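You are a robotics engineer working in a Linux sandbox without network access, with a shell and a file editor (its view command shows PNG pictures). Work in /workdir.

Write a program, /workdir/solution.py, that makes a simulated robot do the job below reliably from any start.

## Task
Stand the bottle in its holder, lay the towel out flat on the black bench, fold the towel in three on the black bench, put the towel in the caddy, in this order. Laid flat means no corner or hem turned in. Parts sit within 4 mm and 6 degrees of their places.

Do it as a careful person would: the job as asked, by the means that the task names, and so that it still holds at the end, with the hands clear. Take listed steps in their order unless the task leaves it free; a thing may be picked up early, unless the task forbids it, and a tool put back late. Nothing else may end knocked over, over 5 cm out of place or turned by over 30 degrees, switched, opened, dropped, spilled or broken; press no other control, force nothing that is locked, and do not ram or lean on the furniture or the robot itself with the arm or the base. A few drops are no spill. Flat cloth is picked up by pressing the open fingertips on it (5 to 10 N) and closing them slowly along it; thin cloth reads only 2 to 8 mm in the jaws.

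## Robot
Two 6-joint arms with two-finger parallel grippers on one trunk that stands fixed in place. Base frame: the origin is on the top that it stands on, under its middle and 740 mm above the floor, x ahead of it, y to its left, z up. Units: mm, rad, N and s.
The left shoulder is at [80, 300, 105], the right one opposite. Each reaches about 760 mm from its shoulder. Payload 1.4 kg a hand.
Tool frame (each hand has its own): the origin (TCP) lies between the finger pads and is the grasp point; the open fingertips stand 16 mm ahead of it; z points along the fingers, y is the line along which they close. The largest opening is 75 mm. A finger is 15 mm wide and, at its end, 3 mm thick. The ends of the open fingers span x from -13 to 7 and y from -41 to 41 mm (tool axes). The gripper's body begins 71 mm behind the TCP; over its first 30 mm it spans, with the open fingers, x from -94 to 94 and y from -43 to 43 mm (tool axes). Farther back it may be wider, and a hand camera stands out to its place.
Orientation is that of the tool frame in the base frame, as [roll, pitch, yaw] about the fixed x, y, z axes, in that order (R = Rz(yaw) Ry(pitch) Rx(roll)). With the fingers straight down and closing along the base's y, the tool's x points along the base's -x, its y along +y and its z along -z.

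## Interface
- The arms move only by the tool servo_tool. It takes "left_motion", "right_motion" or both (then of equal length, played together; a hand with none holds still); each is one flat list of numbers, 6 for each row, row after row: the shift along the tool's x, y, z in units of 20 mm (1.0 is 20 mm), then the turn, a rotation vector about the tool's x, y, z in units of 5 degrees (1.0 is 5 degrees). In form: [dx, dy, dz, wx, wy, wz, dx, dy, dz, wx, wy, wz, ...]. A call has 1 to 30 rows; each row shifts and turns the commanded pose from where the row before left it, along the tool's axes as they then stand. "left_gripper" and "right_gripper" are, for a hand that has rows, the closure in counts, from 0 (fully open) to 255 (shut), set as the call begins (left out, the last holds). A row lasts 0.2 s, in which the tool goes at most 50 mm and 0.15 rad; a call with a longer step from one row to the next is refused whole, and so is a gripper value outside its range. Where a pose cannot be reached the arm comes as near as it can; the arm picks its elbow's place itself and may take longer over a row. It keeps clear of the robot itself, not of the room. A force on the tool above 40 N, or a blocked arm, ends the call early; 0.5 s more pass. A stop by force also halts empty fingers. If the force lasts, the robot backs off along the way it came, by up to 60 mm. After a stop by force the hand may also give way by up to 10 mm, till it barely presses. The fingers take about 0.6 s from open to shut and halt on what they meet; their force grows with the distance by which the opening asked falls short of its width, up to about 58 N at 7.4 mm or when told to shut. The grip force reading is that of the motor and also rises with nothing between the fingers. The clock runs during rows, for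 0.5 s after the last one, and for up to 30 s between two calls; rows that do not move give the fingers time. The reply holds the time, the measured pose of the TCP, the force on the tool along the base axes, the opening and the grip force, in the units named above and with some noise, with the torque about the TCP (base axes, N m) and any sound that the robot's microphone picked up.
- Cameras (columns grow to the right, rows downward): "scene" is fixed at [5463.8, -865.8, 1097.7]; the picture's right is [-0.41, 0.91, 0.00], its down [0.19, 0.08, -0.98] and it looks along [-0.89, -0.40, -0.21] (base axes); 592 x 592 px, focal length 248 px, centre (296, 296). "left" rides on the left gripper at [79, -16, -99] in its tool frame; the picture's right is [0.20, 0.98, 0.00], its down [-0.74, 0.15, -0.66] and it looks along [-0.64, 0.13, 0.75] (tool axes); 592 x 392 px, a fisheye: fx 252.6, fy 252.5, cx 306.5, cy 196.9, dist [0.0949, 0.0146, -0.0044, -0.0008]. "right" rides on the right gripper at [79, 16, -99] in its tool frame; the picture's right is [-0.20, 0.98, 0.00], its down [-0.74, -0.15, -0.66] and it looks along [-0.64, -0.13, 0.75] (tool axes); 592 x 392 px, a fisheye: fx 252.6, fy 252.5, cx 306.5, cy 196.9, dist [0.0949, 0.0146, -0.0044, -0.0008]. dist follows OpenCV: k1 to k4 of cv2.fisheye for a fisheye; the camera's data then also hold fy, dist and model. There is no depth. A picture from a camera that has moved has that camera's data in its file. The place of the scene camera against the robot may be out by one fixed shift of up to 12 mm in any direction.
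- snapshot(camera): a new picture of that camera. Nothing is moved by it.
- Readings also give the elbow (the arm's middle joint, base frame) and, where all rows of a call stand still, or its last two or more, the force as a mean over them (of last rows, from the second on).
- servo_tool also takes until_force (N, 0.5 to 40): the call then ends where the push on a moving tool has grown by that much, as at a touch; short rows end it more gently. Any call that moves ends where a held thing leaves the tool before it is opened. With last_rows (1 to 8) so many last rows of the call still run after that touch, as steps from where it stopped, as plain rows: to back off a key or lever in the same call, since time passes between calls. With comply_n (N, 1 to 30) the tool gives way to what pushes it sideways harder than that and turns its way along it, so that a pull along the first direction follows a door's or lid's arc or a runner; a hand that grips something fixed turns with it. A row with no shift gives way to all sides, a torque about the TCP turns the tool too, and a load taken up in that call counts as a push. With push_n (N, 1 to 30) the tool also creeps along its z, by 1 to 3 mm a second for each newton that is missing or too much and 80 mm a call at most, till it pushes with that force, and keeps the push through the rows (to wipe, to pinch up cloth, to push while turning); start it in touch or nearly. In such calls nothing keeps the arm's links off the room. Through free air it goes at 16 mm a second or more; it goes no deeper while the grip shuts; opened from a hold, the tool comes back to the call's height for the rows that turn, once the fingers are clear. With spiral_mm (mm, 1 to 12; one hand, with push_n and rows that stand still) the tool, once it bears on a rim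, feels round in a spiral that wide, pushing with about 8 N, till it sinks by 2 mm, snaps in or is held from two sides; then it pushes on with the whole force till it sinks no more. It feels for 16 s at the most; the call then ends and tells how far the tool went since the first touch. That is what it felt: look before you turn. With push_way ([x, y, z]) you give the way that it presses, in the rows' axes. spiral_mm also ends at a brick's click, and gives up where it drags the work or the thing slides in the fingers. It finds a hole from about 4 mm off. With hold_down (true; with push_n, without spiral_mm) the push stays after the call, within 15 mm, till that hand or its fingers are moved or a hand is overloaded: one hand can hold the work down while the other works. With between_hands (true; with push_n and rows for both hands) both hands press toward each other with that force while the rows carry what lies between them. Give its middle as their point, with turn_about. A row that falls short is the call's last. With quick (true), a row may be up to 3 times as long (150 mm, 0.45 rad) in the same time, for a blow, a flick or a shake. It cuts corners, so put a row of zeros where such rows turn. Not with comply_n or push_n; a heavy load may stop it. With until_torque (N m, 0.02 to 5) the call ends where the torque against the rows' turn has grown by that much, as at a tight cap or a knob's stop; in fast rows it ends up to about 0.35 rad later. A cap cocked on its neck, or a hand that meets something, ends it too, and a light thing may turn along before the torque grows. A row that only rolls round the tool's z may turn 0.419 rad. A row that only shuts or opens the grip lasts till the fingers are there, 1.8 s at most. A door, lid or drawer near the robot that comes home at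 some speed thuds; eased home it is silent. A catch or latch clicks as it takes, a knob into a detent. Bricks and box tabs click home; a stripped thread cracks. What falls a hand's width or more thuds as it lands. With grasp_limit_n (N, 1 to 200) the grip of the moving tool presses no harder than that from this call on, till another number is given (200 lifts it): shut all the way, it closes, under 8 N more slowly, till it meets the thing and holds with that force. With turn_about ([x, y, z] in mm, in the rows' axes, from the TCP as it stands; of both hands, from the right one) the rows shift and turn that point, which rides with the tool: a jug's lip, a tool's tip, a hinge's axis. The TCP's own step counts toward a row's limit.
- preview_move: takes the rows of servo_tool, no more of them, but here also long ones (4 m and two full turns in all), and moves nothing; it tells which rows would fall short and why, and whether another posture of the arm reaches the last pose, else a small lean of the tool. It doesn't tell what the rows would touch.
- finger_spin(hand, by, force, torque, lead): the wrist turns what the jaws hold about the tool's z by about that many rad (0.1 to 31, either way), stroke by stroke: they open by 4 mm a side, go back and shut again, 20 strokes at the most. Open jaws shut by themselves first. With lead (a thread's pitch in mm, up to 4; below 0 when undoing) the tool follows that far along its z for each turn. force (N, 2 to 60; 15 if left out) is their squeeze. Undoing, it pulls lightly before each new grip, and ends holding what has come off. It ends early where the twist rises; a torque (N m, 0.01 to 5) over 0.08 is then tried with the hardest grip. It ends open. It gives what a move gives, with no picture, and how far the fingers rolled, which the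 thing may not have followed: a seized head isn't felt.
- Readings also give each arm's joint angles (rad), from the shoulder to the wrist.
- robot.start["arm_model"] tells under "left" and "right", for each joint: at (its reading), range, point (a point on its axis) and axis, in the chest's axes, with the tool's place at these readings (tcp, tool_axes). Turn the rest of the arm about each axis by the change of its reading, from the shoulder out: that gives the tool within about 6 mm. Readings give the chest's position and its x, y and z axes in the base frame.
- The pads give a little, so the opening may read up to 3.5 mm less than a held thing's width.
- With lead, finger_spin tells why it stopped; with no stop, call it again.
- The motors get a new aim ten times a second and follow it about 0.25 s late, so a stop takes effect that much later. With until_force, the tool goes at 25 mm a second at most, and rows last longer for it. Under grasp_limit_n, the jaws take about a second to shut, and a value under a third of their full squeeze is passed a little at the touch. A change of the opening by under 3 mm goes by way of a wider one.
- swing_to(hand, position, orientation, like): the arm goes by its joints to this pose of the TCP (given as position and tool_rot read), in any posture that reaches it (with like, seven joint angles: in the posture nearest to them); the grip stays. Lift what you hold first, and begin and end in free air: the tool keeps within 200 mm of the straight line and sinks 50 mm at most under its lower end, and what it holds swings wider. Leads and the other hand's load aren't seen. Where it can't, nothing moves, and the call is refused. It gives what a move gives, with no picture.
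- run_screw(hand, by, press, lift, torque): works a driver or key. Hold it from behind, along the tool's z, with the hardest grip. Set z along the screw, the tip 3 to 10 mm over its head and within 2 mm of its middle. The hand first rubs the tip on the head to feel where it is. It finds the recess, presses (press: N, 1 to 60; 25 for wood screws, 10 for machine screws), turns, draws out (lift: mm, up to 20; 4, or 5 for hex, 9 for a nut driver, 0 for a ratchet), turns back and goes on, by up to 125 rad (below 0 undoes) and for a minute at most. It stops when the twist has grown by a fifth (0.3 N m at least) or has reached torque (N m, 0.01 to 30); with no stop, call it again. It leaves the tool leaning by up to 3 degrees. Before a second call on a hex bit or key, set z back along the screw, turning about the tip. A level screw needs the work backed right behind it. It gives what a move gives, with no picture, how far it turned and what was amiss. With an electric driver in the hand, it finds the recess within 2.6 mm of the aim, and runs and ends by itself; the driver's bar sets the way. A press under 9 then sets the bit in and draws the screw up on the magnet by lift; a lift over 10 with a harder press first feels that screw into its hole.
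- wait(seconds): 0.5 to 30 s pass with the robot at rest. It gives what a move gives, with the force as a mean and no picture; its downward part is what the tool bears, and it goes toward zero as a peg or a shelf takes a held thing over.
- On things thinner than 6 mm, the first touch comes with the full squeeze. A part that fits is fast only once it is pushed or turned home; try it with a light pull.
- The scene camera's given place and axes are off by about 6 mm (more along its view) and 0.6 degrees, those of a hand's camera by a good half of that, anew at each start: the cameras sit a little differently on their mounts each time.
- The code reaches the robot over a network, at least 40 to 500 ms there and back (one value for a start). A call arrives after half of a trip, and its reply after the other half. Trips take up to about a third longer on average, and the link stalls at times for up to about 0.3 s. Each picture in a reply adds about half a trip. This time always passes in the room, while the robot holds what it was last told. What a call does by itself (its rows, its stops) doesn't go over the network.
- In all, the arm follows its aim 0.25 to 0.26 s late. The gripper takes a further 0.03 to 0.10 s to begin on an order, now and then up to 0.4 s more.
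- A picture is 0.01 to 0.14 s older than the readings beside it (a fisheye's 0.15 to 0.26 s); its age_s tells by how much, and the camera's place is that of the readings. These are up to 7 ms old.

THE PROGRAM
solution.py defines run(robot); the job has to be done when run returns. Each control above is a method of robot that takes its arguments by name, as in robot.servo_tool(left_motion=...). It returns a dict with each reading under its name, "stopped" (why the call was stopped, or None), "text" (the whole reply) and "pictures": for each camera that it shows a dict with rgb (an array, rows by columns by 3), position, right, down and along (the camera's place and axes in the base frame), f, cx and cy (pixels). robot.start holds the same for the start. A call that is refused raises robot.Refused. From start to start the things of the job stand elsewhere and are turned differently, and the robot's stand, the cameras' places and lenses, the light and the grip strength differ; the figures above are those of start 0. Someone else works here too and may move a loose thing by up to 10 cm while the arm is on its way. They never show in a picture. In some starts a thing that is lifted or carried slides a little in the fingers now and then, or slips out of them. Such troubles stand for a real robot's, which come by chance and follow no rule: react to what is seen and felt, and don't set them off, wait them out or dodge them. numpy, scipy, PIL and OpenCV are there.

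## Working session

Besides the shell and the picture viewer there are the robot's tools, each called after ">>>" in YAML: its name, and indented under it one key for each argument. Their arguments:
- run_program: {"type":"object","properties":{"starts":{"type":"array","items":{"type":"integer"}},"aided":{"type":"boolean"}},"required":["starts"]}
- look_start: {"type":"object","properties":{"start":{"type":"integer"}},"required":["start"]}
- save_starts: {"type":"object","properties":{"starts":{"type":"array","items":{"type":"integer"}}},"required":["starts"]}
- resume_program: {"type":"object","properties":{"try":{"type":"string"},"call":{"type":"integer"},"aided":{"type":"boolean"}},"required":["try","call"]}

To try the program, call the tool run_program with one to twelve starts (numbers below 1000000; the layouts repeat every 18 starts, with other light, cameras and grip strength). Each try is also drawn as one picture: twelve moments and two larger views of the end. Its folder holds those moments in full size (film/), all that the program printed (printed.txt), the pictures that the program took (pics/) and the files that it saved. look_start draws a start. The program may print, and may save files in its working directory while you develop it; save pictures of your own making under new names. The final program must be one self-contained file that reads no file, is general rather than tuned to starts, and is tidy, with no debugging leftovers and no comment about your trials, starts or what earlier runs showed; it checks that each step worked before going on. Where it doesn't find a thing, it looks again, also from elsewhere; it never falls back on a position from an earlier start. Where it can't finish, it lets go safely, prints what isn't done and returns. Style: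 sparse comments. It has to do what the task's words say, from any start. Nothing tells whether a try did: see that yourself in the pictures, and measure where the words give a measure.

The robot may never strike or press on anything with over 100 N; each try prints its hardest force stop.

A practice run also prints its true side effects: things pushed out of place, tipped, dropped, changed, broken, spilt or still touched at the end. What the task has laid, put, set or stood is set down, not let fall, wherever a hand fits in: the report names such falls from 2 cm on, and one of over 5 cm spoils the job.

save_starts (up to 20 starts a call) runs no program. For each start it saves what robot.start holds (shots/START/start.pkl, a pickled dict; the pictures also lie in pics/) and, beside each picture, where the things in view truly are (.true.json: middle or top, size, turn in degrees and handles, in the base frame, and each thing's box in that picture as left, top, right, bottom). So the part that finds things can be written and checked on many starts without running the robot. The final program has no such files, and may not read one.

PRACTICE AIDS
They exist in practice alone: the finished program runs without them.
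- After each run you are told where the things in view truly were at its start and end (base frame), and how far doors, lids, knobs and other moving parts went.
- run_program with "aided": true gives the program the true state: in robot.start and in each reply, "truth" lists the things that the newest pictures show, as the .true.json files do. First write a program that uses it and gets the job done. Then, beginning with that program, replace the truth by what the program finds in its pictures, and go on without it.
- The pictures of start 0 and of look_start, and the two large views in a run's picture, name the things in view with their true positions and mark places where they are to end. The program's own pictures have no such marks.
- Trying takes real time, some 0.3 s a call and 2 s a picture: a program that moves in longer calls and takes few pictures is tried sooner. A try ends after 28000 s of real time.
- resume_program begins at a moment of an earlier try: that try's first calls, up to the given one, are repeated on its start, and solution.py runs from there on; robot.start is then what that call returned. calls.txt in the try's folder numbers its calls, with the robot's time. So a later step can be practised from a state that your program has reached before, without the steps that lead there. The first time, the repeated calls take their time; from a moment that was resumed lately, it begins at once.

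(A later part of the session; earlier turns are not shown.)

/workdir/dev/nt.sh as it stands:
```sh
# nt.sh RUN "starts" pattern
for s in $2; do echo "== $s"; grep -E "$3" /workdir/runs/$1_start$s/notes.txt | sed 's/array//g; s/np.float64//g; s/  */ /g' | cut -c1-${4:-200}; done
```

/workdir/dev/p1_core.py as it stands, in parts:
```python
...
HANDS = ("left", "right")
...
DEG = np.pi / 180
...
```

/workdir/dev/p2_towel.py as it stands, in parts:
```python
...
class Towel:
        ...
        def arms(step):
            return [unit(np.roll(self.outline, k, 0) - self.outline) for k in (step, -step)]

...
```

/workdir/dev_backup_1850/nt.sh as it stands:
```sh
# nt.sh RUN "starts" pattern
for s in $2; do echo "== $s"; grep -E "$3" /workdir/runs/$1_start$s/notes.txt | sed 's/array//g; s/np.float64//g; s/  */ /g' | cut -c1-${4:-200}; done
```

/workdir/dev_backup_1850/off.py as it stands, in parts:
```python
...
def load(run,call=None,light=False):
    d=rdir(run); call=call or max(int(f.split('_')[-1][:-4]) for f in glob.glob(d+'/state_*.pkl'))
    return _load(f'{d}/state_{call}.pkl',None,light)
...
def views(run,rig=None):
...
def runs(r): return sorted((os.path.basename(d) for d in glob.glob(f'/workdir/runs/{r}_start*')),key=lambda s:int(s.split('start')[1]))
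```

```bash
cd /workdir/dev; grep -h astray ../runs/078*/notes.txt | head; cat > cal.py <<'E'
from off import *
# how far the true towel corners are from their images: per view, for flat towel
for run in [r for a in sys.argv[1:] for r in runs(a)]:
    rig=load(run,light=True); V=views(run,rig)
    print(run,'agreed',rig.calibration.agreed,'links',len(rig.calibration.links),'front',rig.site.front)
    for h in HANDS:
        e=rig.arms[h].errors; print('  ',h,e[:6]/DEG,e[6:9],e[9:12]/DEG,e[12:15],e[15:]/DEG)
E
python3 cal.py 078; sh nt.sh 078 105 "ACT|pinched|moved|more|folded" | cut -c1-110 | head -90
```

```text
#916 t=1634.9 astray right [-0.  -1.5  2.5 -9.3 -0.4  0.4]
#1102 t=2072.8 astray left [ 2.   2.  -6.3  4.8  1.4  1.9]
#1203 t=2312.3 astray right [-2.8 -2.9  2.8  1.4 -1.7 -2.8]
#1316 t=2581.9 astray left [-0.   5.9 -8.9  4.   0.1  0.6]
078_start100 agreed 1535 links 58 front 490.0
   left [ 1.2 -0.7 -1.2 -2.4  2.  -3.6] [-4.4  3.4  1.3] [-0.2 -0.   0.2] [-1.  -2.3  1.7] [-0.2 -0.  -0.1]
   right [-0.2 -0.7 -1.3  0.6  1.9  2.2] [-2.3  0.7  3.7] [-0.1 -0.7  0.1] [1.  2.3 0.4] [ 0.3  0.  -0. ]
078_start101 agreed 1845 links 61 front 474.0
   left [-0.7  0.7 -1.4  3.8 -0.5 -1.2] [2.6 1.8 2. ] [-0.  -0.2  0. ] [ 1.1  1.7 -3.3] [ 0.  -1.1  0.1]
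   right [ 0.8 -0.3 -1.5  1.6  0.2  2.4] [1.3 0.3 1.4] [-0.  -0.1  0.2] [-1.1 -1.7  0.1] [ 0.  -0.3  0.1]
078_start104 agreed 1583 links 58 front 486.0
   left [ 0.3 -0.1 -0.9 -1.3 -1.1  1. ] [0.6 3.4 1.1] [ 0.1 -0.3 -0.2] [-0.6  0.3  2.3] [ 0.1 -0.9 -0. ]
   right [-0.5  0.3 -1.1  1.1  1.6 -0.9] [-8.1 -2.6 -3.4] [-0.3 -0.6 -0. ] [ 0.6 -0.3  1.5] [ 0.4 -0.7 -0.1]
078_start105 agreed 724 links 38 front 470.0
   left [ 1.8  0.2 -1.   1.3  0.4 -2.9] [3.5 0.2 7.1] [-0.1 -0.3  0.2] [-0.4  0.8  0.9] [-0.4 -0.8 -0.2]
   right [ 1.2  0.   0.4  7.3  0.7 -0.5] [-1.9  0.4  1.7] [-1.   0.1 -0.1] [ 0.4 -0.8  6. ] [ 1.5 -0.   0.1]
078_start106 agreed 1752 links 61 front 478.0
   left [-1.   0.6 -0.4  1.6 -0.4  0.4] [ 2.5 -2.7 -1.6] [ 0.2 -0.4  0.1] [ 1.  -0.3 -0.1] [-0.2 -1.4  0.1]
   right [ 0.5 -0.  -1.2  0.2 -1.  -1.1] [-0.2  0.7 -0. ] [-0.1 -0.1 -0.1] [-1.   0.3  0.3] [ 0.1 -0.7  0.1]
078_start110 agreed 2276 links 57 front 658.0
   left [ 0.6 -0.6 -1.  -2.3 -1.2 -0.7] [-2.4  1.  -1.8] [-0.5 -0.3  0. ] [-1.1 -0.4  3. ] [ 0.1 -0.6 -0.1]
   right [-0.9  0.5 -1.5  1.8  1.  -2.7] [2.8 3.  2.8] [-0.1 -0.2 -0.3] [ 1.1  0.4 -1.7] [-0.1 -1.2 -0.1]
078_start112 agreed 1885 links 59 front 540.0
   left [-0.4 -0.4 -1.3 -1.  -1.4 -1.7] [ 6.  -3.1 -5.3] [ 0.5 -0.5  0.2] [ 0.5 -0.1  2.6] [ 0.1 -0.5  0. ]
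   right [ 0.4 -0.2 -1.1 -1.4  2.  -0.4] [ 2.3  3.6 -0.8] [ 0.2 -0.4 -0.2] [-0.5  0.1  2.2] [ 0.2 -0.6  0. ]
078_start113 agreed 2244 links 58 front 642.0
   left [ 0.3 -0.  -1.6  2.2 -0.8 -0.8] [ 0.1  1.1 -0.1] [-0.1 -0.4  0. ] [-0.5  1.  -3.9] [-0.3 -0.7 -0. ]
   right [-0.5  0.3 -1.5  4.1 -0.4  1.3] [1.5 3.2 1.8] [-0.1 -0.4 -0. ] [ 0.5 -1.  -3. ] [-0.2 -0.9 -0.1]
078_start114 agreed 2054 links 62 front 554.0
   left [-0.1  0.3 -2.2 -4.2 -0.6 -0.4] [-4.4  2.7  7.8] [-0.   0.1 -0.1] [-0.3  2.6  6.5] [-0.  -0.5  0. ]
   right [-0.5  0.3 -1.9 -1.7  2.3  4.1] [-2.7  0.6 -1.4] [ 0.3 -0.   0.3] [ 0.3 -2.6  4.2] [ 0.2 -0.5 -0.1]
078_start115 agreed 1449 links 60 front 432.0
   left [-0.4  0.1 -1.1  0.3 -1.6  1.4] [-8.5  5.2  4.2] [ 0.2 -0.4 -0.3] [ 0.1  2.9 -0.9] [-0.  -0.9  0. ]
   right [-0.3 -0.1 -1.2  1.  -0.4  4.4] [1.5 1.  1.5] [ 0.  -0.1  0.3] [-0.1 -2.9  1.2] [ 0.  -0.7 -0. ]
078_start116 agreed 1640 links 55 front 488.0
   left [ 0.2 -0.3 -1.8 -1.6 -1.7  3.8] [ 3.2 -0.5  0.2] [ 0.  -0.1 -0.3] [-0.7  3.   3.7] [ 0.1 -0.2 -0. ]
   right [-0.8  0.5 -1.3  0.8  0.2 -0.9] [-1.1  1.6 -1.9] [ 0.4  0.1 -0.1] [ 0.7 -3.   0.4] [ 0.1 -1.1 -0.1]
078_start117 agreed 1383 links 56 front 478.0
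   left [-0.7 -0.1 -1.3  1.7 -3.   1.4] [ 3.   4.5 -8.1] [-0.  -0.3 -0.3] [ 0.3  2.5 -0.9] [ 0.  -0.4  0.1]
   right [-0.2 -0.1 -0.4  1.  -0.4 -0.3] [-3.2 -0.8 -1.8] [ 0.2 -0.3 -0. ] [-0.3 -2.5 -0.3] [ 0.1 -0.9 -0. ]
== 105
#52 t=86.3 ACT open
#60 t=100.6 pinched [2.3, 2.2]
#71 t=125.8 ACT again 61
#79 t=139.9 pinched [1.6, 1.9]
#90 t=163.5 ACT flatten 14 [244.1 150. ]
#99 t=179.0 ACT wipe 16 [243.9 148.2]
#112 t=202.7 ACT flatten 13 [ 419.2 -144.5]
#121 t=220.0 ACT wipe 16 [ 415.8 -145.1]
#132 t=242.0 ACT flatten 16 [ 417. -145.5]
#141 t=259.3 ACT again 15
#149 t=278.0 pinched [2.1, 3.6]
#161 t=303.0 ACT flatten 15 [ 158.8 -134.9]
#172 t=327.1 ACT wipe 12 [ 156.8 -137.6]
#185 t=352.1 ACT flatten 12 [300.5 144.4]
#194 t=367.6 ACT wipe 14 [301.9 142. ]
#206 t=390.8 ACT flatten 10 [442.1 132.8]
#215 t=408.1 ACT flatten 12 [374.7 144. ]
#224 t=423.6 ACT wipe 16 [378. 139.]
#236 t=446.6 ACT flatten 10 [231.7 164.3]
#245 t=462.0 ACT wipe 12 [231. 161.9]
#258 t=485.6 ACT flatten 8 [ 152.8 -104.4]
#269 t=509.2 ACT slide [298.2 23.2] -4
#282 t=532.5 ACT flatten 11 [ 163.3 -125.4]
#291 t=546.4 ACT flatten 10 [ 229.4 -136.5]
#300 t=561.6 ACT wipe 11 [ 229.3 -135.5]
#312 t=584.7 ACT wipe 11 [374.6 135.5]
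#324 t=607.7 ACT flatten 8 [167.7 138.4]
#337 t=631.8 ACT flatten 14 [376.4 135.1]
#346 t=647.6 ACT wipe 16 [382.9 132.8]
#358 t=670.5 ACT flatten 11 [ 237. -139.7]
#367 t=685.6 ACT wipe 12 [ 236.7 -139.3]
#379 t=708.6 ACT flatten 9 [ 183.4 -149.1]
#388 t=722.7 ACT flatten 9 [452.4 127.5]
#397 t=739.0 ACT flat
#397 t=739.0 folded 0 282 12.0
#397 t=739.0 ACT fold 1
#405 t=753.4 pinched [2.5, 2.5]
#407 t=755.5 moved left [-16.2 4.6]
#408 t=755.5 moved right [-11.7 19.6]
#411 t=758.0 more {'left': (16.312973529002193), 'right': (2.0172966222940434)}
#414 t=759.5 more {'left': (0.0), 'right': (0.0839648817849593)}
#421 t=772.2 folded 1 176 None
#421 t=772.2 folded 0 176 None
 raise Trouble("the towel is not neatly folded")
<run_path>.Trouble: the towel is not neatly folded
#427 t=785.5 ACT open
#435 t=799.8 pinched [1.9, 2.2]
#447 t=829.6 ACT wipe 62 [ 171.5 -134.4]
#458 t=854.1 ACT wipe 33 [160.7 -4. ]
#484 t=868.8 ACT wipe 32 [158.4 -5.2]
#512 t=883.6 ACT again 32
#520 t=902.3 pinched [2.1, 3.3]
#532 t=931.8 ACT wipe 30 [ 165. -132.8]
#550 t=965.6 ACT wipe 30 [ 135.1 -109.7]
#562 t=988.9 ACT flatten 9 [378.9 126.9]
#571 t=1004.5 ACT wipe 12 [379.3 125.2]
#582 t=1026.5 ACT flatten 10 [445.2 110.1]
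#591 t=1044.6 ACT flatten 11 [383.9 129.7]
#600 t=1060.4 ACT flatten 10 [312. 145.5]
#609 t=1076.1 ACT wipe 12 [312.5 143.9]
#621 t=1099.0 ACT flatten 8 [178.2 177.7]
#630 t=1113.7 ACT flatten 10 [ 188.1 -114.8]
#639 t=1128.3 ACT flatten 9 [122.6 -94.2]
#650 t=1151.8 ACT slide [288. 14.4] -12
#663 t=1175.5 ACT flat
#663 t=1175.5 folded 0 283 11.6
#663 t=1175.5 ACT fold 1
#671 t=1189.4 pinched [2.3, 2.1]
#673 t=1191.6 moved left [-11.7 2.1]
#674 t=1191.6 moved right [-6.2 14.1]
#677 t=1194.1 more {'left': (10.745161493841762), 'right': (6.680770558746463)}
#680 t=1195.5 more {'left': (0.0), 'right': (1.714973399508972)}
#687 t=1212.5 folded 1 186 12.4
#687 t=1212.5 folded 0 186 None
 raise Trouble("the towel is not neatly folded")
<run_path>.Trouble: the towel is not neatly folded
#693 t=1225.7 ACT again 109
#701 t=1239.8 pinched [2.1, 2.1]
#713 t=1264.7 ACT flatten 12 [159.3 138.2]
#724 t=1287.0 ACT wipe 11 [157.6 137.6]
#737 t=1312.2 ACT flatten 12 [ 309. -136.7]
#746 t=1328.0 ACT wipe 17 [ 308.8 -133. ]
#758 t=1351.1 ACT flatten 11 [ 453.2 -139.9]
#767 t=1369.6 ACT wipe 11 [ 453.9 -140.5]
#785 t=1401.9 ACT flatten 18 [ 245.6 -153.3]
#794 t=1418.2 ACT wipe 16 [ 247.6 -154.8]
#807 t=1441.9 ACT flatten 10 [380.9 128.3]
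#816 t=1456.9 ACT flatten 11 [308.2 120.3]
#825 t=1471.9 ACT wipe 13 [308.3 118.2]
```

```bash
cd /workdir/dev; ls; wc -l p*.py; cat p1_core.py
```

```text
acts.sh
ana.py
ana2.py
ana3.py
ana4.py
ana5.py
ba.py
bay.py
cache_075_start100.pkl
cache_075_start101.pkl
cache_075_start102.pkl
cache_075_start103.pkl
cache_075_start104.pkl
cache_075_start105.pkl
cache_075_start106.pkl
cache_075_start107.pkl
cache_075_start108.pkl
cache_075_start109.pkl
cache_075_start110.pkl
cache_075_start111.pkl
cal.py
cam.py
chk.py
cv.py
cz.pkl
cz.py
design.py
devlib.py
ed.py
exp.py
film.py
fin.py
final.py
folds.py
geo.py
geo2.py
geo3.py
kin.py
last.sh
mk.sh
mont.py
mot.py
nt.sh
off.py
old_p4.txt
old_p6.txt
ov.py
p1_core.py
p2_sight.py
p2_towel.py
p3_bottle.py
p4_cloth.py
p5_flat.py
p6_fold.py
p7_run.py
pin.py
q.py
q2.py
s1.py
s2.py
s3.py
s4.py
s5.py
s6.py
s7.py
s8.py
seq.py
sq.py
stiff.py
t1.py
t10.py
t11.py
t12.py
t13.py
t14.py
t15.py
t2.py
t3.py
t4.py
t5.py
t6.py
t7.py
t8.py
t9.py
td.py
view_search.py
way.py
ws.py
  565 p1_core.py
  258 p2_sight.py
  167 p2_towel.py
  372 p3_bottle.py
  195 p4_cloth.py
  217 p5_flat.py
  257 p6_fold.py
   26 p7_run.py
    6 pin.py
 2063 total
from collections import namedtuple
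from contextlib import suppress

import cv2
import numpy as np
from scipy.ndimage import gaussian_filter1d, maximum_filter1d

HANDS = ("left", "right")
SIDE = {"left": 1.0, "right": -1.0}
JOINTS = [0, 1, 3, 4, 5, 6]
DEG = np.pi / 180
UP = np.array([0.0, 0.0, 1.0])
TIP = np.array([0.0, 0.0, 16.0])
OPENING = 75.0
ROW = np.repeat([20.0, 5 * DEG], 3)


class Trouble(Exception):
    """A step cannot be done."""


# ---------------------------------------------------------------- geometry

def turn(vector):
    return cv2.Rodrigues(np.asarray(vector, float))[0]


def turn_of(matrix):
    return cv2.Rodrigues(matrix)[0].ravel()


def squared(matrix):
    u, _, vt = np.linalg.svd(np.asarray(matrix, float))
    return u @ vt


def norm(v):
    return np.linalg.norm(v, axis=-1)


def unit(v):
    return v / (norm(v)[..., None] + 1e-12)


def at(xy, z):
    return np.array([xy[0], xy[1], z], float)


def heading(v):
    return np.arctan2(v[1], v[0])


def way(angle):
    return np.array([np.cos(angle), np.sin(angle)])


def left_of(v):
    return np.array([-v[1], v[0]])


def wrapped(angle, period=2 * np.pi):
    return (angle + period / 2) % period - period / 2


def facing(yaw, lean=0.0):
    """Fingers down and closing across the heading yaw; lean swings their tips toward it."""
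    return turn([0, 0, yaw]) @ turn([0, -lean, 0]) @ np.diag([-1.0, 1.0, -1.0])


def tipped(R, toward, angle):
    """Tool axes with the fingertips swung toward a direction on the bench."""
    return turn(np.cross(at(unit(toward), 0), UP) * angle) @ R


class Arm:
    """Kinematics of one arm. A pose is (fingertip point, tool axes)."""

    SAG = np.array([0, 0.08, 0.32, 0.15, 0, 0]) * DEG
    # Balls round the open hand as (x, y, z, radius), from the fingertips in tool axes.
    BULK = np.array([(0, side * y, z, r) for side in (-1, 1)
                     for y, z, r in ((40, -5, 8), (48, -55, 20), (50, -100, 35))] + [(79, 0, -115, 30)])
    STIFFNESS = np.array([80, 80, 80, 10, 10, 10]) * 1000.0

    def __init__(self, start, hand):
        model, chest = start["arm_model"][hand], np.array(start["chest position"])
        self.zero = np.array(model["at"])[JOINTS]
        self.limits = np.array(model["range"])[JOINTS]
        self.points = np.array(model["point"])[JOINTS] + chest
        self.axes = unit(np.array(model["axis"])[JOINTS])
        self.tool = squared(np.array(model["tool_axes"]).T)
        self.tip = np.array(model["tcp"]) + chest + self.tool @ TIP
        self.base = self.points[0, :2]
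        picture = start["pictures"][hand]
        lens = squared(np.array([picture[k] for k in ("right", "down", "along")]).T)
        self.mount = self.tool.T @ (picture["position"] - self.tip), self.tool.T @ lens
        self.tint = np.ones(3, np.float32)  # gains that take the colour cast out of the camera
        self.errors = np.zeros(18)  # joint offsets; the camera's shift and turn; the base's shift and turn

    def chain(self, q, as_read=False):
        base = np.zeros(6) if as_read else self.errors[12:]
        R, points, axes = turn(base[3:]), [], []
        t = base[:3] + self.points[0] - R @ self.points[0]
        for point, axis, angle in zip(self.points, self.axes, q - self.zero):
            points.append(R @ point + t)
            axes.append(R @ axis)
            R = R @ turn(axis * angle)
            t = points[-1] - R @ point
        return R @ self.tip + t, R @ self.tool, np.array(points), np.array(axes)

    def pose(self, q):
        return self.chain(q)[:2]

    def reported(self, read):
        """The TCP and tool axes that the robot reports at these joint readings."""
        tip, R = self.chain(read, as_read=True)[:2]
        return tip - R @ TIP, R

    def camera(self, q):
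        tip, R = self.pose(q)
        return tip + R @ (self.mount[0] + self.errors[6:9]), R @ turn(self.errors[9:12]) @ self.mount[1]

    def error(self, q):
        """True joint angles less the read ones: offsets, and sag under the arm's weight."""
        _, R, P, A = self.chain(q)
        centres = np.vstack([(P[1:4] + P[2:5]) / 2, P[5], P[5] + R @ [10, 0, 40]])
        weights = np.triu(np.ones((6, 5)), -1) * [12.8, 9.8, 3.9, 3.9, 6.9]
        levers = (weights @ centres - weights.sum(1)[:, None] * P) / 1000
        return self.errors[:6] + self.SAG * (levers[:, 0] * A[:, 1] - levers[:, 1] * A[:, 0])

    def pushing(self, q, force):
        """The aim for the soft joints that makes the fingertips push with this force at q."""
        tip, _, P, A = self.chain(q)
        return q + np.cross(A, tip - P) @ force / self.STIFFNESS

    def balls(self, q):
        """Centres and radii of balls round the hand, the wrist and the forearm."""
        tip, R, P, A = self.chain(q)
        motor = P[4] + 28 * A[4] * np.sign(A[4] @ (P[4] - P[5]))
        centres = np.vstack([tip + self.BULK[:, :3] @ R.T, np.linspace(P[2], P[3], 6), P[4:], motor])
        return centres, np.r_[self.BULK[:, 3], np.full(9, 40)]

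    def mast_gap(self, q):
        """Room left to the mast: a thick foot, then a pole that leans back."""
        centres, radii = self.balls(q)
        above = np.maximum(0, centres[:, 2] - radii - 105)
        mast = np.interp(above, [0, 20], [50, 30])
        return (np.hypot(centres[:, 0] + 0.3 * above, centres[:, 1]) - radii - mast).min()

    def solve(self, pose, seed=None, margin=0.04):
        """True joint angles for a pose, or None."""
        if seed is None:
            bearing = heading(pose[0][:2] - self.base) * self.axes[0, 2]
            seed = np.r_[bearing, 0.4, 1.6, 0.9, 1.57, 0]
        q = np.array(seed, float)
        low, high = (self.limits + self.error(q)[:, None] + [margin, -margin]).T
        for _ in range(40):
            tip, R, P, A = self.chain(q)
            miss = np.r_[pose[0] - tip, 200 * turn_of(pose[1] @ R.T)]
            if norm(miss) < 0.1:
                return q
            J = np.vstack([np.cross(A, tip - P).T, 200 * A.T])
            step = np.linalg.solve(J.T @ J + 30 * np.eye(6), J.T @ miss)
            q, last = np.clip(q + step / max(1, abs(step).max() / 0.5), low, high), q
            if norm(q - last) < 1e-4:
                break
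        return None


# ---------------------------------------------------------------- pictures

class View:
    """One picture of a hand's fisheye camera, placed by the calibrated arm."""

    # The fingers and the body in the left camera, with a margin, as (shut, open); mirrored for the right one.
    GRIPPER = np.array([[[(304, 143), (320, 150), (315, 325), (180, 320), (205, 265), (226, 242)],
                         [(236, 132), (252, 140), (226, 325), (140, 345), (104, 268), (120, 238)]],
                        [[(298, 160), (314, 145), (330, 156), (392, 262), (412, 325), (295, 325)],
                         [(356, 175), (376, 158), (392, 168), (470, 262), (492, 322), (343, 330)]],
                        [[(172, 312), (295, 305), (312, 292), (440, 325), (440, 400), (175, 400)],
                         [(140, 335), (295, 312), (312, 290), (492, 310), (448, 400), (175, 400)]]]) - [306.5, 196.9]

    def __init__(self, picture, hand, arm, read, width):
        self.raw, self.hand, self.arm, self.read = np.asarray(picture["rgb"]), hand, arm, read
        self.focal = np.array([picture["f"], picture["fy"]])
        self.centre = np.array([picture["cx"], picture["cy"]])
        self.dist = picture["dist"]
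        self.play = np.zeros(6)
        free = np.zeros(self.raw.shape[:2], np.uint8)
        cv2.circle(free, tuple(int(c) for c in self.centre), int(1.21 * self.focal[0]), 1, -1)
        self.lens = free > 0
        for shut, wide in self.GRIPPER * [SIDE[hand], 1] * self.focal / 252.6 + self.centre:
            cv2.fillPoly(free, [(shut + (wide - shut) * width / OPENING).astype(np.int32)], 0)
        self.free = free > 0
        self.place()

    @property
    def rgb(self):
        return self.raw * self.arm.tint

    def place(self):
        self.q = self.read + self.arm.error(self.read) + self.play
        self.eye, self.axes = self.arm.camera(self.q)

    def bent(self, angle):
        k, a = self.dist, np.minimum(angle, 1.5) ** 2
        return angle * (1 + a * (k[0] + a * (k[1] + a * (k[2] + a * k[3]))))

    def pixel(self, points):
        local = (np.asarray(points, float) - self.eye) @ self.axes
        angle = np.arctan2(norm(local[..., :2]), local[..., 2])
        return self.centre + self.focal * unit(local[..., :2]) * self.bent(angle)[..., None]

    def local_ray(self, pixels):
        m = (np.asarray(pixels, float) - self.centre) / self.focal
        table = np.linspace(0, 1.5, 600)
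        angle = np.interp(norm(m), self.bent(table), table)[..., None]
        return np.concatenate([unit(m) * np.sin(angle), np.cos(angle)], -1)

    def ray(self, pixels):
        return self.local_ray(pixels) @ self.axes.T

    def ground(self, pixels, z=0.0):
        ray = self.ray(pixels)
        return self.eye + ray * ((z - self.eye[2]) / np.minimum(ray[..., 2:], -1e-3))

    def sample(self, image, points):
        uv = self.pixel(points).astype(np.float32)
        flat = uv.reshape(-1, uv.shape[-2], 2)
        out = cv2.remap(np.asarray(image, np.float32), flat, None, cv2.INTER_LINEAR)
        return out.reshape(uv.shape[:-1] + image.shape[2:])


def grid(x0, x1, y0, y1, step, z=0.0):
    X, Y = np.meshgrid(np.arange(x0, x1, step), np.arange(y0, y1, step), indexing="ij")
    return np.stack([X, Y, np.full(X.shape, z)], -1).astype(float)


def blur(image, sigma):
    return cv2.GaussianBlur(np.asarray(image, np.float32), (0, 0), sigma)


def disc(radius):
    return cv2.getStructuringElement(cv2.MORPH_ELLIPSE, (2 * radius + 1, 2 * radius + 1))


def shrunk(mask, radius):
    return cv2.erode(mask.astype(np.uint8), disc(radius)) > 0


def grown(mask, radius):
    return cv2.dilate(mask.astype(np.uint8), disc(radius)) > 0


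# ---------------------------------------------------------------- self-calibration

GRAIN = grid(-160, 680, -760, 760, 2.0)


def bench_grain(view):
    """The bench's faint mottling seen from above, and where it shows."""
    smooth = blur(view.rgb, 1.2) + 4
    level = np.log(smooth.mean(2))
    slope = np.hypot(*np.gradient(level))
    plain = view.free & (smooth.max(2) < 1.42 * smooth.min(2)) & (smooth.mean(2) < 160) & (slope < 0.022)
    near = norm(GRAIN - view.eye) ** 2 < 1000 * view.eye[2]
    mask = ((view.sample(shrunk(plain, 2), GRAIN) > 0.99) & near).astype(np.float32)
    level = view.sample(np.log(view.rgb.mean(2) + 4), GRAIN) * mask
    grain = blur(level, 1) / (blur(mask, 1) + 1e-4) - blur(level, 5) / (blur(mask, 5) + 1e-4)
    grain = np.clip(grain, -0.04, 0.04) * mask
    return grain / (np.sqrt(blur(grain ** 2, 8) / (blur(mask, 8) + 1e-3)) + 0.002), mask


def match_grain(first, second, reach, half=20):
    """Pairs of bench points at which two views show the same patch."""
    (a, mask_a), (b, mask_b) = first, second
    shared = cv2.blur(mask_a * mask_b, (2 * half, 2 * half))
    edge, pairs = half + reach, []
    for x in range(edge, a.shape[0] - edge, half):
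        for y in range(edge, a.shape[1] - edge, half):
            if shared[x, y] < 0.6:
                continue
            fit = cv2.matchTemplate(b[x - edge:x + edge, y - edge:y + edge],
                                    a[x - half:x + half, y - half:y + half], cv2.TM_CCORR_NORMED)
            _, peak, _, (j, i) = cv2.minMaxLoc(fit)
            if peak > 0.5 and 0 < i < 2 * reach and 0 < j < 2 * reach:
                sides = np.array([[fit[i - 1, j], fit[i + 1, j]], [fit[i, j - 1], fit[i, j + 1]]])
                fine = (sides[:, 1] - sides[:, 0]) / (4 * peak - 2 * sides.sum(1) + 1e-9)
                pairs.append((GRAIN[x, y], GRAIN[x, y] + at(2 * (fine + [i - reach, j - reach]), 0)))
    return np.array(pairs).reshape(-1, 2, 3)


def cross_matrix(vectors):
    return np.cross(np.eye(3), vectors[..., None, :])


class Calibration:
    """Fits the arms' errors so that all views agree on the bench's mottling."""

    SPREAD = np.repeat([1.5 * DEG, 3.0, 0.4 * DEG, 4.0, 0.5 * DEG], [6, 3, 3, 3, 3])
    PLAY = 0.15 * DEG

    def __init__(self, views):
        self.views, self.values = list(views), np.zeros(36 + 6 * len(views))
        for reach in (36, 12, 4):
            self.grains, self.links = [], []
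            for i in range(len(views)):
                self.link(i, reach)
            self.agreed = self.adjust(reach, 12)

    def link(self, i, reach):
        a = self.views[i]
        self.grains.append(bench_grain(a))
        for j, b in enumerate(self.views[:i]):
            pairs = match_grain(self.grains[i], self.grains[j], reach)
            if len(pairs) >= 3:
                self.links.append((i, j, unit(pairs[:, 0] - a.eye) @ a.axes, unit(pairs[:, 1] - b.eye) @ b.axes))

    def motion(self, i):
        """Which values move the camera of view i, and how."""
        view = self.views[i]
        _, R, P, A = view.arm.chain(view.q)
        joints = np.vstack([np.cross(A, view.eye - P).T, A.T])
        base = np.eye(6)
        base[:3, 3:] = -cross_matrix(view.eye - P[0])
        index = np.r_[18 * HANDS.index(view.hand) + np.arange(18), 36 + 6 * i + np.arange(6)]
        return index, np.hstack([joints, np.kron(np.eye(2), R), base, joints])

    def adjust(self, reach, rounds):
        spread = np.r_[self.SPREAD, self.SPREAD, np.full(len(self.values) - 36, self.PLAY)]
        for k in range(rounds):
            motions = [self.motion(i) for i in range(len(self.views))]
            H, slope, agreed = np.diag(spread ** -2.0), self.values / spread ** 2, 0
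            tolerance = max(0.7, reach * 0.5 * 0.65 ** k) / 250
            for i, j, rays_a, rays_b in self.links:
                a, b = self.views[i], self.views[j]
                rays = rays_a @ a.axes.T
                drops = -rays * (a.eye[2] / rays[:, 2:])
                slide = np.eye(3) - (rays / rays[:, 2:])[:, :, None] * UP
                seen = a.eye + drops - b.eye
                along = unit(seen)
                across = (np.eye(3) - along[:, :, None] * along[:, None]) / norm(seen)[:, None, None]
                by_a = across @ np.concatenate([slide, -slide @ cross_matrix(drops)], 2)
                by_b = np.concatenate([-across, cross_matrix(along)], 2)
                J = np.hstack([by_a.reshape(-1, 6) @ motions[i][1], by_b.reshape(-1, 6) @ motions[j][1]])
                index = np.r_[motions[i][0], motions[j][0]]
                miss = along - rays_b @ b.axes.T
                weight = np.repeat((tolerance / (tolerance ** 2 + norm(miss) ** 2)) ** 2, 3)
                np.add.at(H, np.ix_(index, index), J.T @ (J * weight[:, None]))
                np.add.at(slope, index, J.T @ (weight * miss.ravel()))
                agreed += np.sum(norm(miss) < 1 / 250)
            self.values = self.values - np.linalg.solve(H, slope)
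            for view, (index, _) in zip(self.views, motions):
                view.arm.errors, view.play = np.split(self.values[index], [18])
                view.place()
        return agreed


# ---------------------------------------------------------------- motion

def between(a, b, t):
    return a[0] + (b[0] - a[0]) * t, turn(turn_of(b[1] @ a[1].T) * t) @ a[1]


def steps_for(a, b, pace):
    shift = (b[0] - b[1] @ TIP) - (a[0] - a[1] @ TIP)
    return max(norm(shift) / pace, norm(b[0] - a[0]) / pace, norm(turn_of(b[1] @ a[1].T)) / 0.13)


class Rig:
    """Both arms, moved and read in calibrated coordinates."""

    def __init__(self, robot):
        self.robot, self.now = robot, robot.start
        self.arms = {hand: Arm(robot.start, hand) for hand in HANDS}
        self.sent = {hand: self.read(hand) for hand in HANDS}  # joint readings last asked for
        self.adrift = set(HANDS)  # hands whose commanded pose is only roughly known
        self.laden = set()  # hands that have pinched the towel
        self.calibration = None

    def read(self, hand):
        return np.array(self.now[hand + "_joint angles"])[JOINTS]

    def joints(self, hand):
        return self.read(hand) + self.arms[hand].error(self.read(hand))

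    def aim(self, hand):
        return self.sent[hand] + self.arms[hand].error(self.sent[hand])

    def pose(self, hand):
        return self.arms[hand].pose(self.joints(hand))

    def width(self, hand):
        return self.now[hand + "_gripper_width"]

    def look(self, hand):
        picture = self.robot.snapshot(camera=hand)["pictures"][hand]
        return View(picture, hand, self.arms[hand], self.read(hand), self.width(hand))

    def send(self, rows, widths=None, **options):
        """Play rows of (shift in mm, turn in rad); tells why they stopped, if they did."""
        count = max([len(r) for r in rows.values()] + [1])
        hands = set(rows) | set(widths or ())
        for first in range(0, count, 30):
            call = dict(options)
            for hand in hands:
                block = np.zeros((min(30, count - first), 6))
                part = np.reshape(rows.get(hand, []), (-1, 6))[first:first + 30]
                block[:len(part)] = part / ROW
                call[hand + "_motion"] = block.ravel().tolist()
                if widths and hand in widths:
                    call[hand + "_gripper"] = int(round(255 * np.clip(1 - widths[hand] / OPENING, 0, 1)))
            try:
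                self.now = self.robot.servo_tool(**call)
            except self.robot.Refused as refusal:
                return f"refused: {refusal}"
            if self.now["stopped"] or "out of reach" in self.now["text"]:
                return self.now["stopped"] or "out of reach"
        return None

    def rows(self, hand, path):
        arm = self.arms[hand]
        poses = [arm.reported(read) for read in [self.sent[hand]] + [q - arm.error(q) for q in path]]
        return np.array([np.r_[Ra.T @ (b - a), turn_of(Ra.T @ Rb)] for (a, Ra), (b, Rb) in zip(poses, poses[1:])])

    def play(self, paths, widths=None, still=0, **options):
        """Follow lists of true joint angles."""
        rows = {}
        for hand, path in paths.items():
            rows[hand] = np.vstack([self.rows(hand, path), np.zeros((still, 6))])
            self.sent[hand] = path[-1] - self.arms[hand].error(path[-1])
        stopped = self.send(rows, widths, **options)
        if stopped:
            self.sent.update({hand: self.read(hand) for hand in paths})
            self.adrift |= set(paths)
            raise Trouble(f"a move was stopped ({stopped})")

    def grip(self, widths, rows=4, **options):
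        self.send({hand: np.zeros((rows, 6)) for hand in widths}, widths, **options)

    def arms_gap(self, left, right):
        (a, radii_a), (b, radii_b) = self.arms["left"].balls(left), self.arms["right"].balls(right)
        return (norm(a[:, None] - b) - radii_a[:, None] - radii_b).min()

    def clear(self, routes, slack=10):
        """Whether the hands can go through these poses, even if they miss the last ones by the slack."""
        rows, stations = {}, {}
        for hand, route in routes.items():
            point, R = route[-1]
            misses = [(point + at(way(k * 60 * DEG) * slack * [1, SIDE[hand]], 0), R) for k in range(6)]
            joints = [self.arms[hand].solve(pose, margin=0.01) for pose in route + misses]
            if any(q is None for q in joints):
                return False
            path = list(np.linspace(self.aim(hand), joints[0], 9)[1:]) + joints[1:]
            rows[hand + "_motion"] = (self.rows(hand, path) / ROW).ravel().tolist()
            stations[hand] = joints[:len(route)]
        if len(routes) == 2 and min(map(self.arms_gap, stations["left"], stations["right"])) < 9:
            return False
        try:
            return "every row is in reach" in self.robot.preview_move(**rows)["text"]
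        except self.robot.Refused:
            return False

    def jump(self, hand, read):
        """Go to these joint readings by a way that the robot picks itself."""
        tcp, R = self.arms[hand].reported(read)
        rpy = [np.arctan2(R[2, 1], R[2, 2]), -np.arcsin(R[2, 0]), np.arctan2(R[1, 0], R[0, 0])]
        try:
            self.now = self.robot.swing_to(hand=hand, position=tcp.tolist(), orientation=[float(a) for a in rpy],
                                           like=np.insert(read, 2, 0).tolist())
        except self.robot.Refused:
            return
        self.sent[hand] = read
        self.adrift.discard(hand)

    def astray(self, hand):
        """Whether the hand is farther from its aim than friction and load explain."""
        (a, Ra), (b, Rb) = map(self.arms[hand].reported, (self.read(hand), self.sent[hand]))
        return norm(a - b) > 18 or norm(turn_of(Ra.T @ Rb)) > 3 * DEG

    def anchor(self, hands):
        """Rows are relative, so after a stop the commanded pose is set anew, in free air."""
        for hand in sorted(self.adrift & set(hands)):
            self.jump(hand, self.read(hand))

    def arcs(self, goals, pace=42):
        count = 1
        for hand, goal in goals.items():
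            poses = [self.arms[hand].pose(q) for q in np.linspace(self.aim(hand), goal, 13)]
            count = max(count, int(12 * max(steps_for(a, b, pace) for a, b in zip(poses, poses[1:]))) + 1)
        return {hand: list(np.linspace(self.aim(hand), goal, count + 1)[1:]) for hand, goal in goals.items()}

    def swing(self, goals, widths=None, pace=42, still=0):
        """Go to true joint angles through free air, straight in joint space."""
        self.anchor(goals)
        if widths or any(abs(goal - self.aim(hand)).max() > 1e-3 for hand, goal in goals.items()):
            self.play(self.arcs(goals, pace), widths, still)
        for hand in filter(self.astray, goals):
            note("astray", hand, (self.read(hand) - self.sent[hand]) / DEG)
            self.jump(hand, self.sent[hand])

    def plan(self, routes, pace=30, starts=None):
        """Joint paths along straight lines through each hand's poses, or None if out of reach."""
        starts = starts or {hand: self.aim(hand) for hand in routes}
        chains = {hand: [self.arms[hand].pose(starts[hand])] + list(route) for hand, route in routes.items()}
        paths = {hand: [starts[hand]] for hand in routes}
        for k in range(len(next(iter(routes.values())))):
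            count = int(max(steps_for(c[k], c[k + 1], pace) for c in chains.values())) + 1
            for hand, chain in chains.items():
                for t in np.arange(1, count + 1) / count:
                    q = self.arms[hand].solve(between(chain[k], chain[k + 1], t), paths[hand][-1], 0.0)
                    if q is None:
                        return None
                    paths[hand].append(q)
        return {hand: path[1:] for hand, path in paths.items()}

    def lag(self, hand):
        """How far friction and load keep the joints behind their aim."""
        return np.clip(self.aim(hand) - self.joints(hand), -2 * DEG, 2 * DEG)

    def move(self, routes, pace=30, widths=None, still=0, exact=False, **options):
        """Follow straight lines; an exact move makes up for the present lag."""
        lags = {hand: self.lag(hand) * exact for hand in routes}
        paths = self.plan(routes, pace, {hand: self.aim(hand) - lags[hand] for hand in routes})
        if paths is None:
            raise Trouble("a place is out of reach")
        self.play({hand: [q + lags[hand] for q in path] for hand, path in paths.items()}, widths, still, **options)

    def settle(self, poses, within=2.0):
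        for _ in range(3):
            off = {hand: [pose] for hand, pose in poses.items() if norm(self.pose(hand)[0] - pose[0]) > within}
            if off:
                self.move(off, 15, still=1, exact=True)


OVER_MIDDLE = np.array([0.2, -0.2, 1.27, 1.43, 1.05, 1.62])
OVER_SIDE = np.array([-0.45, -0.15, 1.15, 1.43, 1.97, -1.95])
OVERVIEW = np.array([-0.35, -0.3, 1.35, 1.43, 1.1, 1.95])
ACROSS = np.array([-0.69, -0.21, 2.51, 1.14, 0.27, 1.56])
PARKED = np.array([0.1, -0.1, 1.45, 1.25, 1.57, 0.0])
ASIDE = np.array([-0.6, -0.1, 1.45, 1.25, 1.57, 0.0])
TOUR = [OVER_MIDDLE, np.array([-0.63, -0.72, 2.46, 1.33, 0.28, 1.17]), np.array([-0.01, 0.44, 1.46, 1.2, 0.17, 0.5]),
        np.array([0.9, -0.37, 1.85, 1.25, 1.61, -1.48]), OVER_SIDE]


def balance(rig):
    for hand, arm in rig.arms.items():
        bench = [view.sample(view.raw, GRAIN)[mask > 0][::20]
                 for view, (_, mask) in zip(rig.calibration.views, rig.calibration.grains) if view.hand == hand]
        colours = np.vstack(bench) + 1
        arm.tint = np.median(colours.mean(1, keepdims=True) / colours, 0)


def survey(rig):
    """Look from several postures, calibrate, and return the views."""
    rig.swing({hand: PARKED for hand in HANDS})
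    views = []
    for goals in list(zip(TOUR, TOUR[::-1])) + [(OVERVIEW, OVERVIEW)]:
        rig.swing(dict(zip(HANDS, goals)), still=2)
        views += [rig.look(hand) for hand in HANDS]
    rig.swing({hand: PARKED for hand in HANDS})
    rig.calibration = Calibration(views)
    if rig.calibration.agreed < 60:
        raise Trouble("the cameras could not be calibrated on the bench")
    balance(rig)
    return views
```

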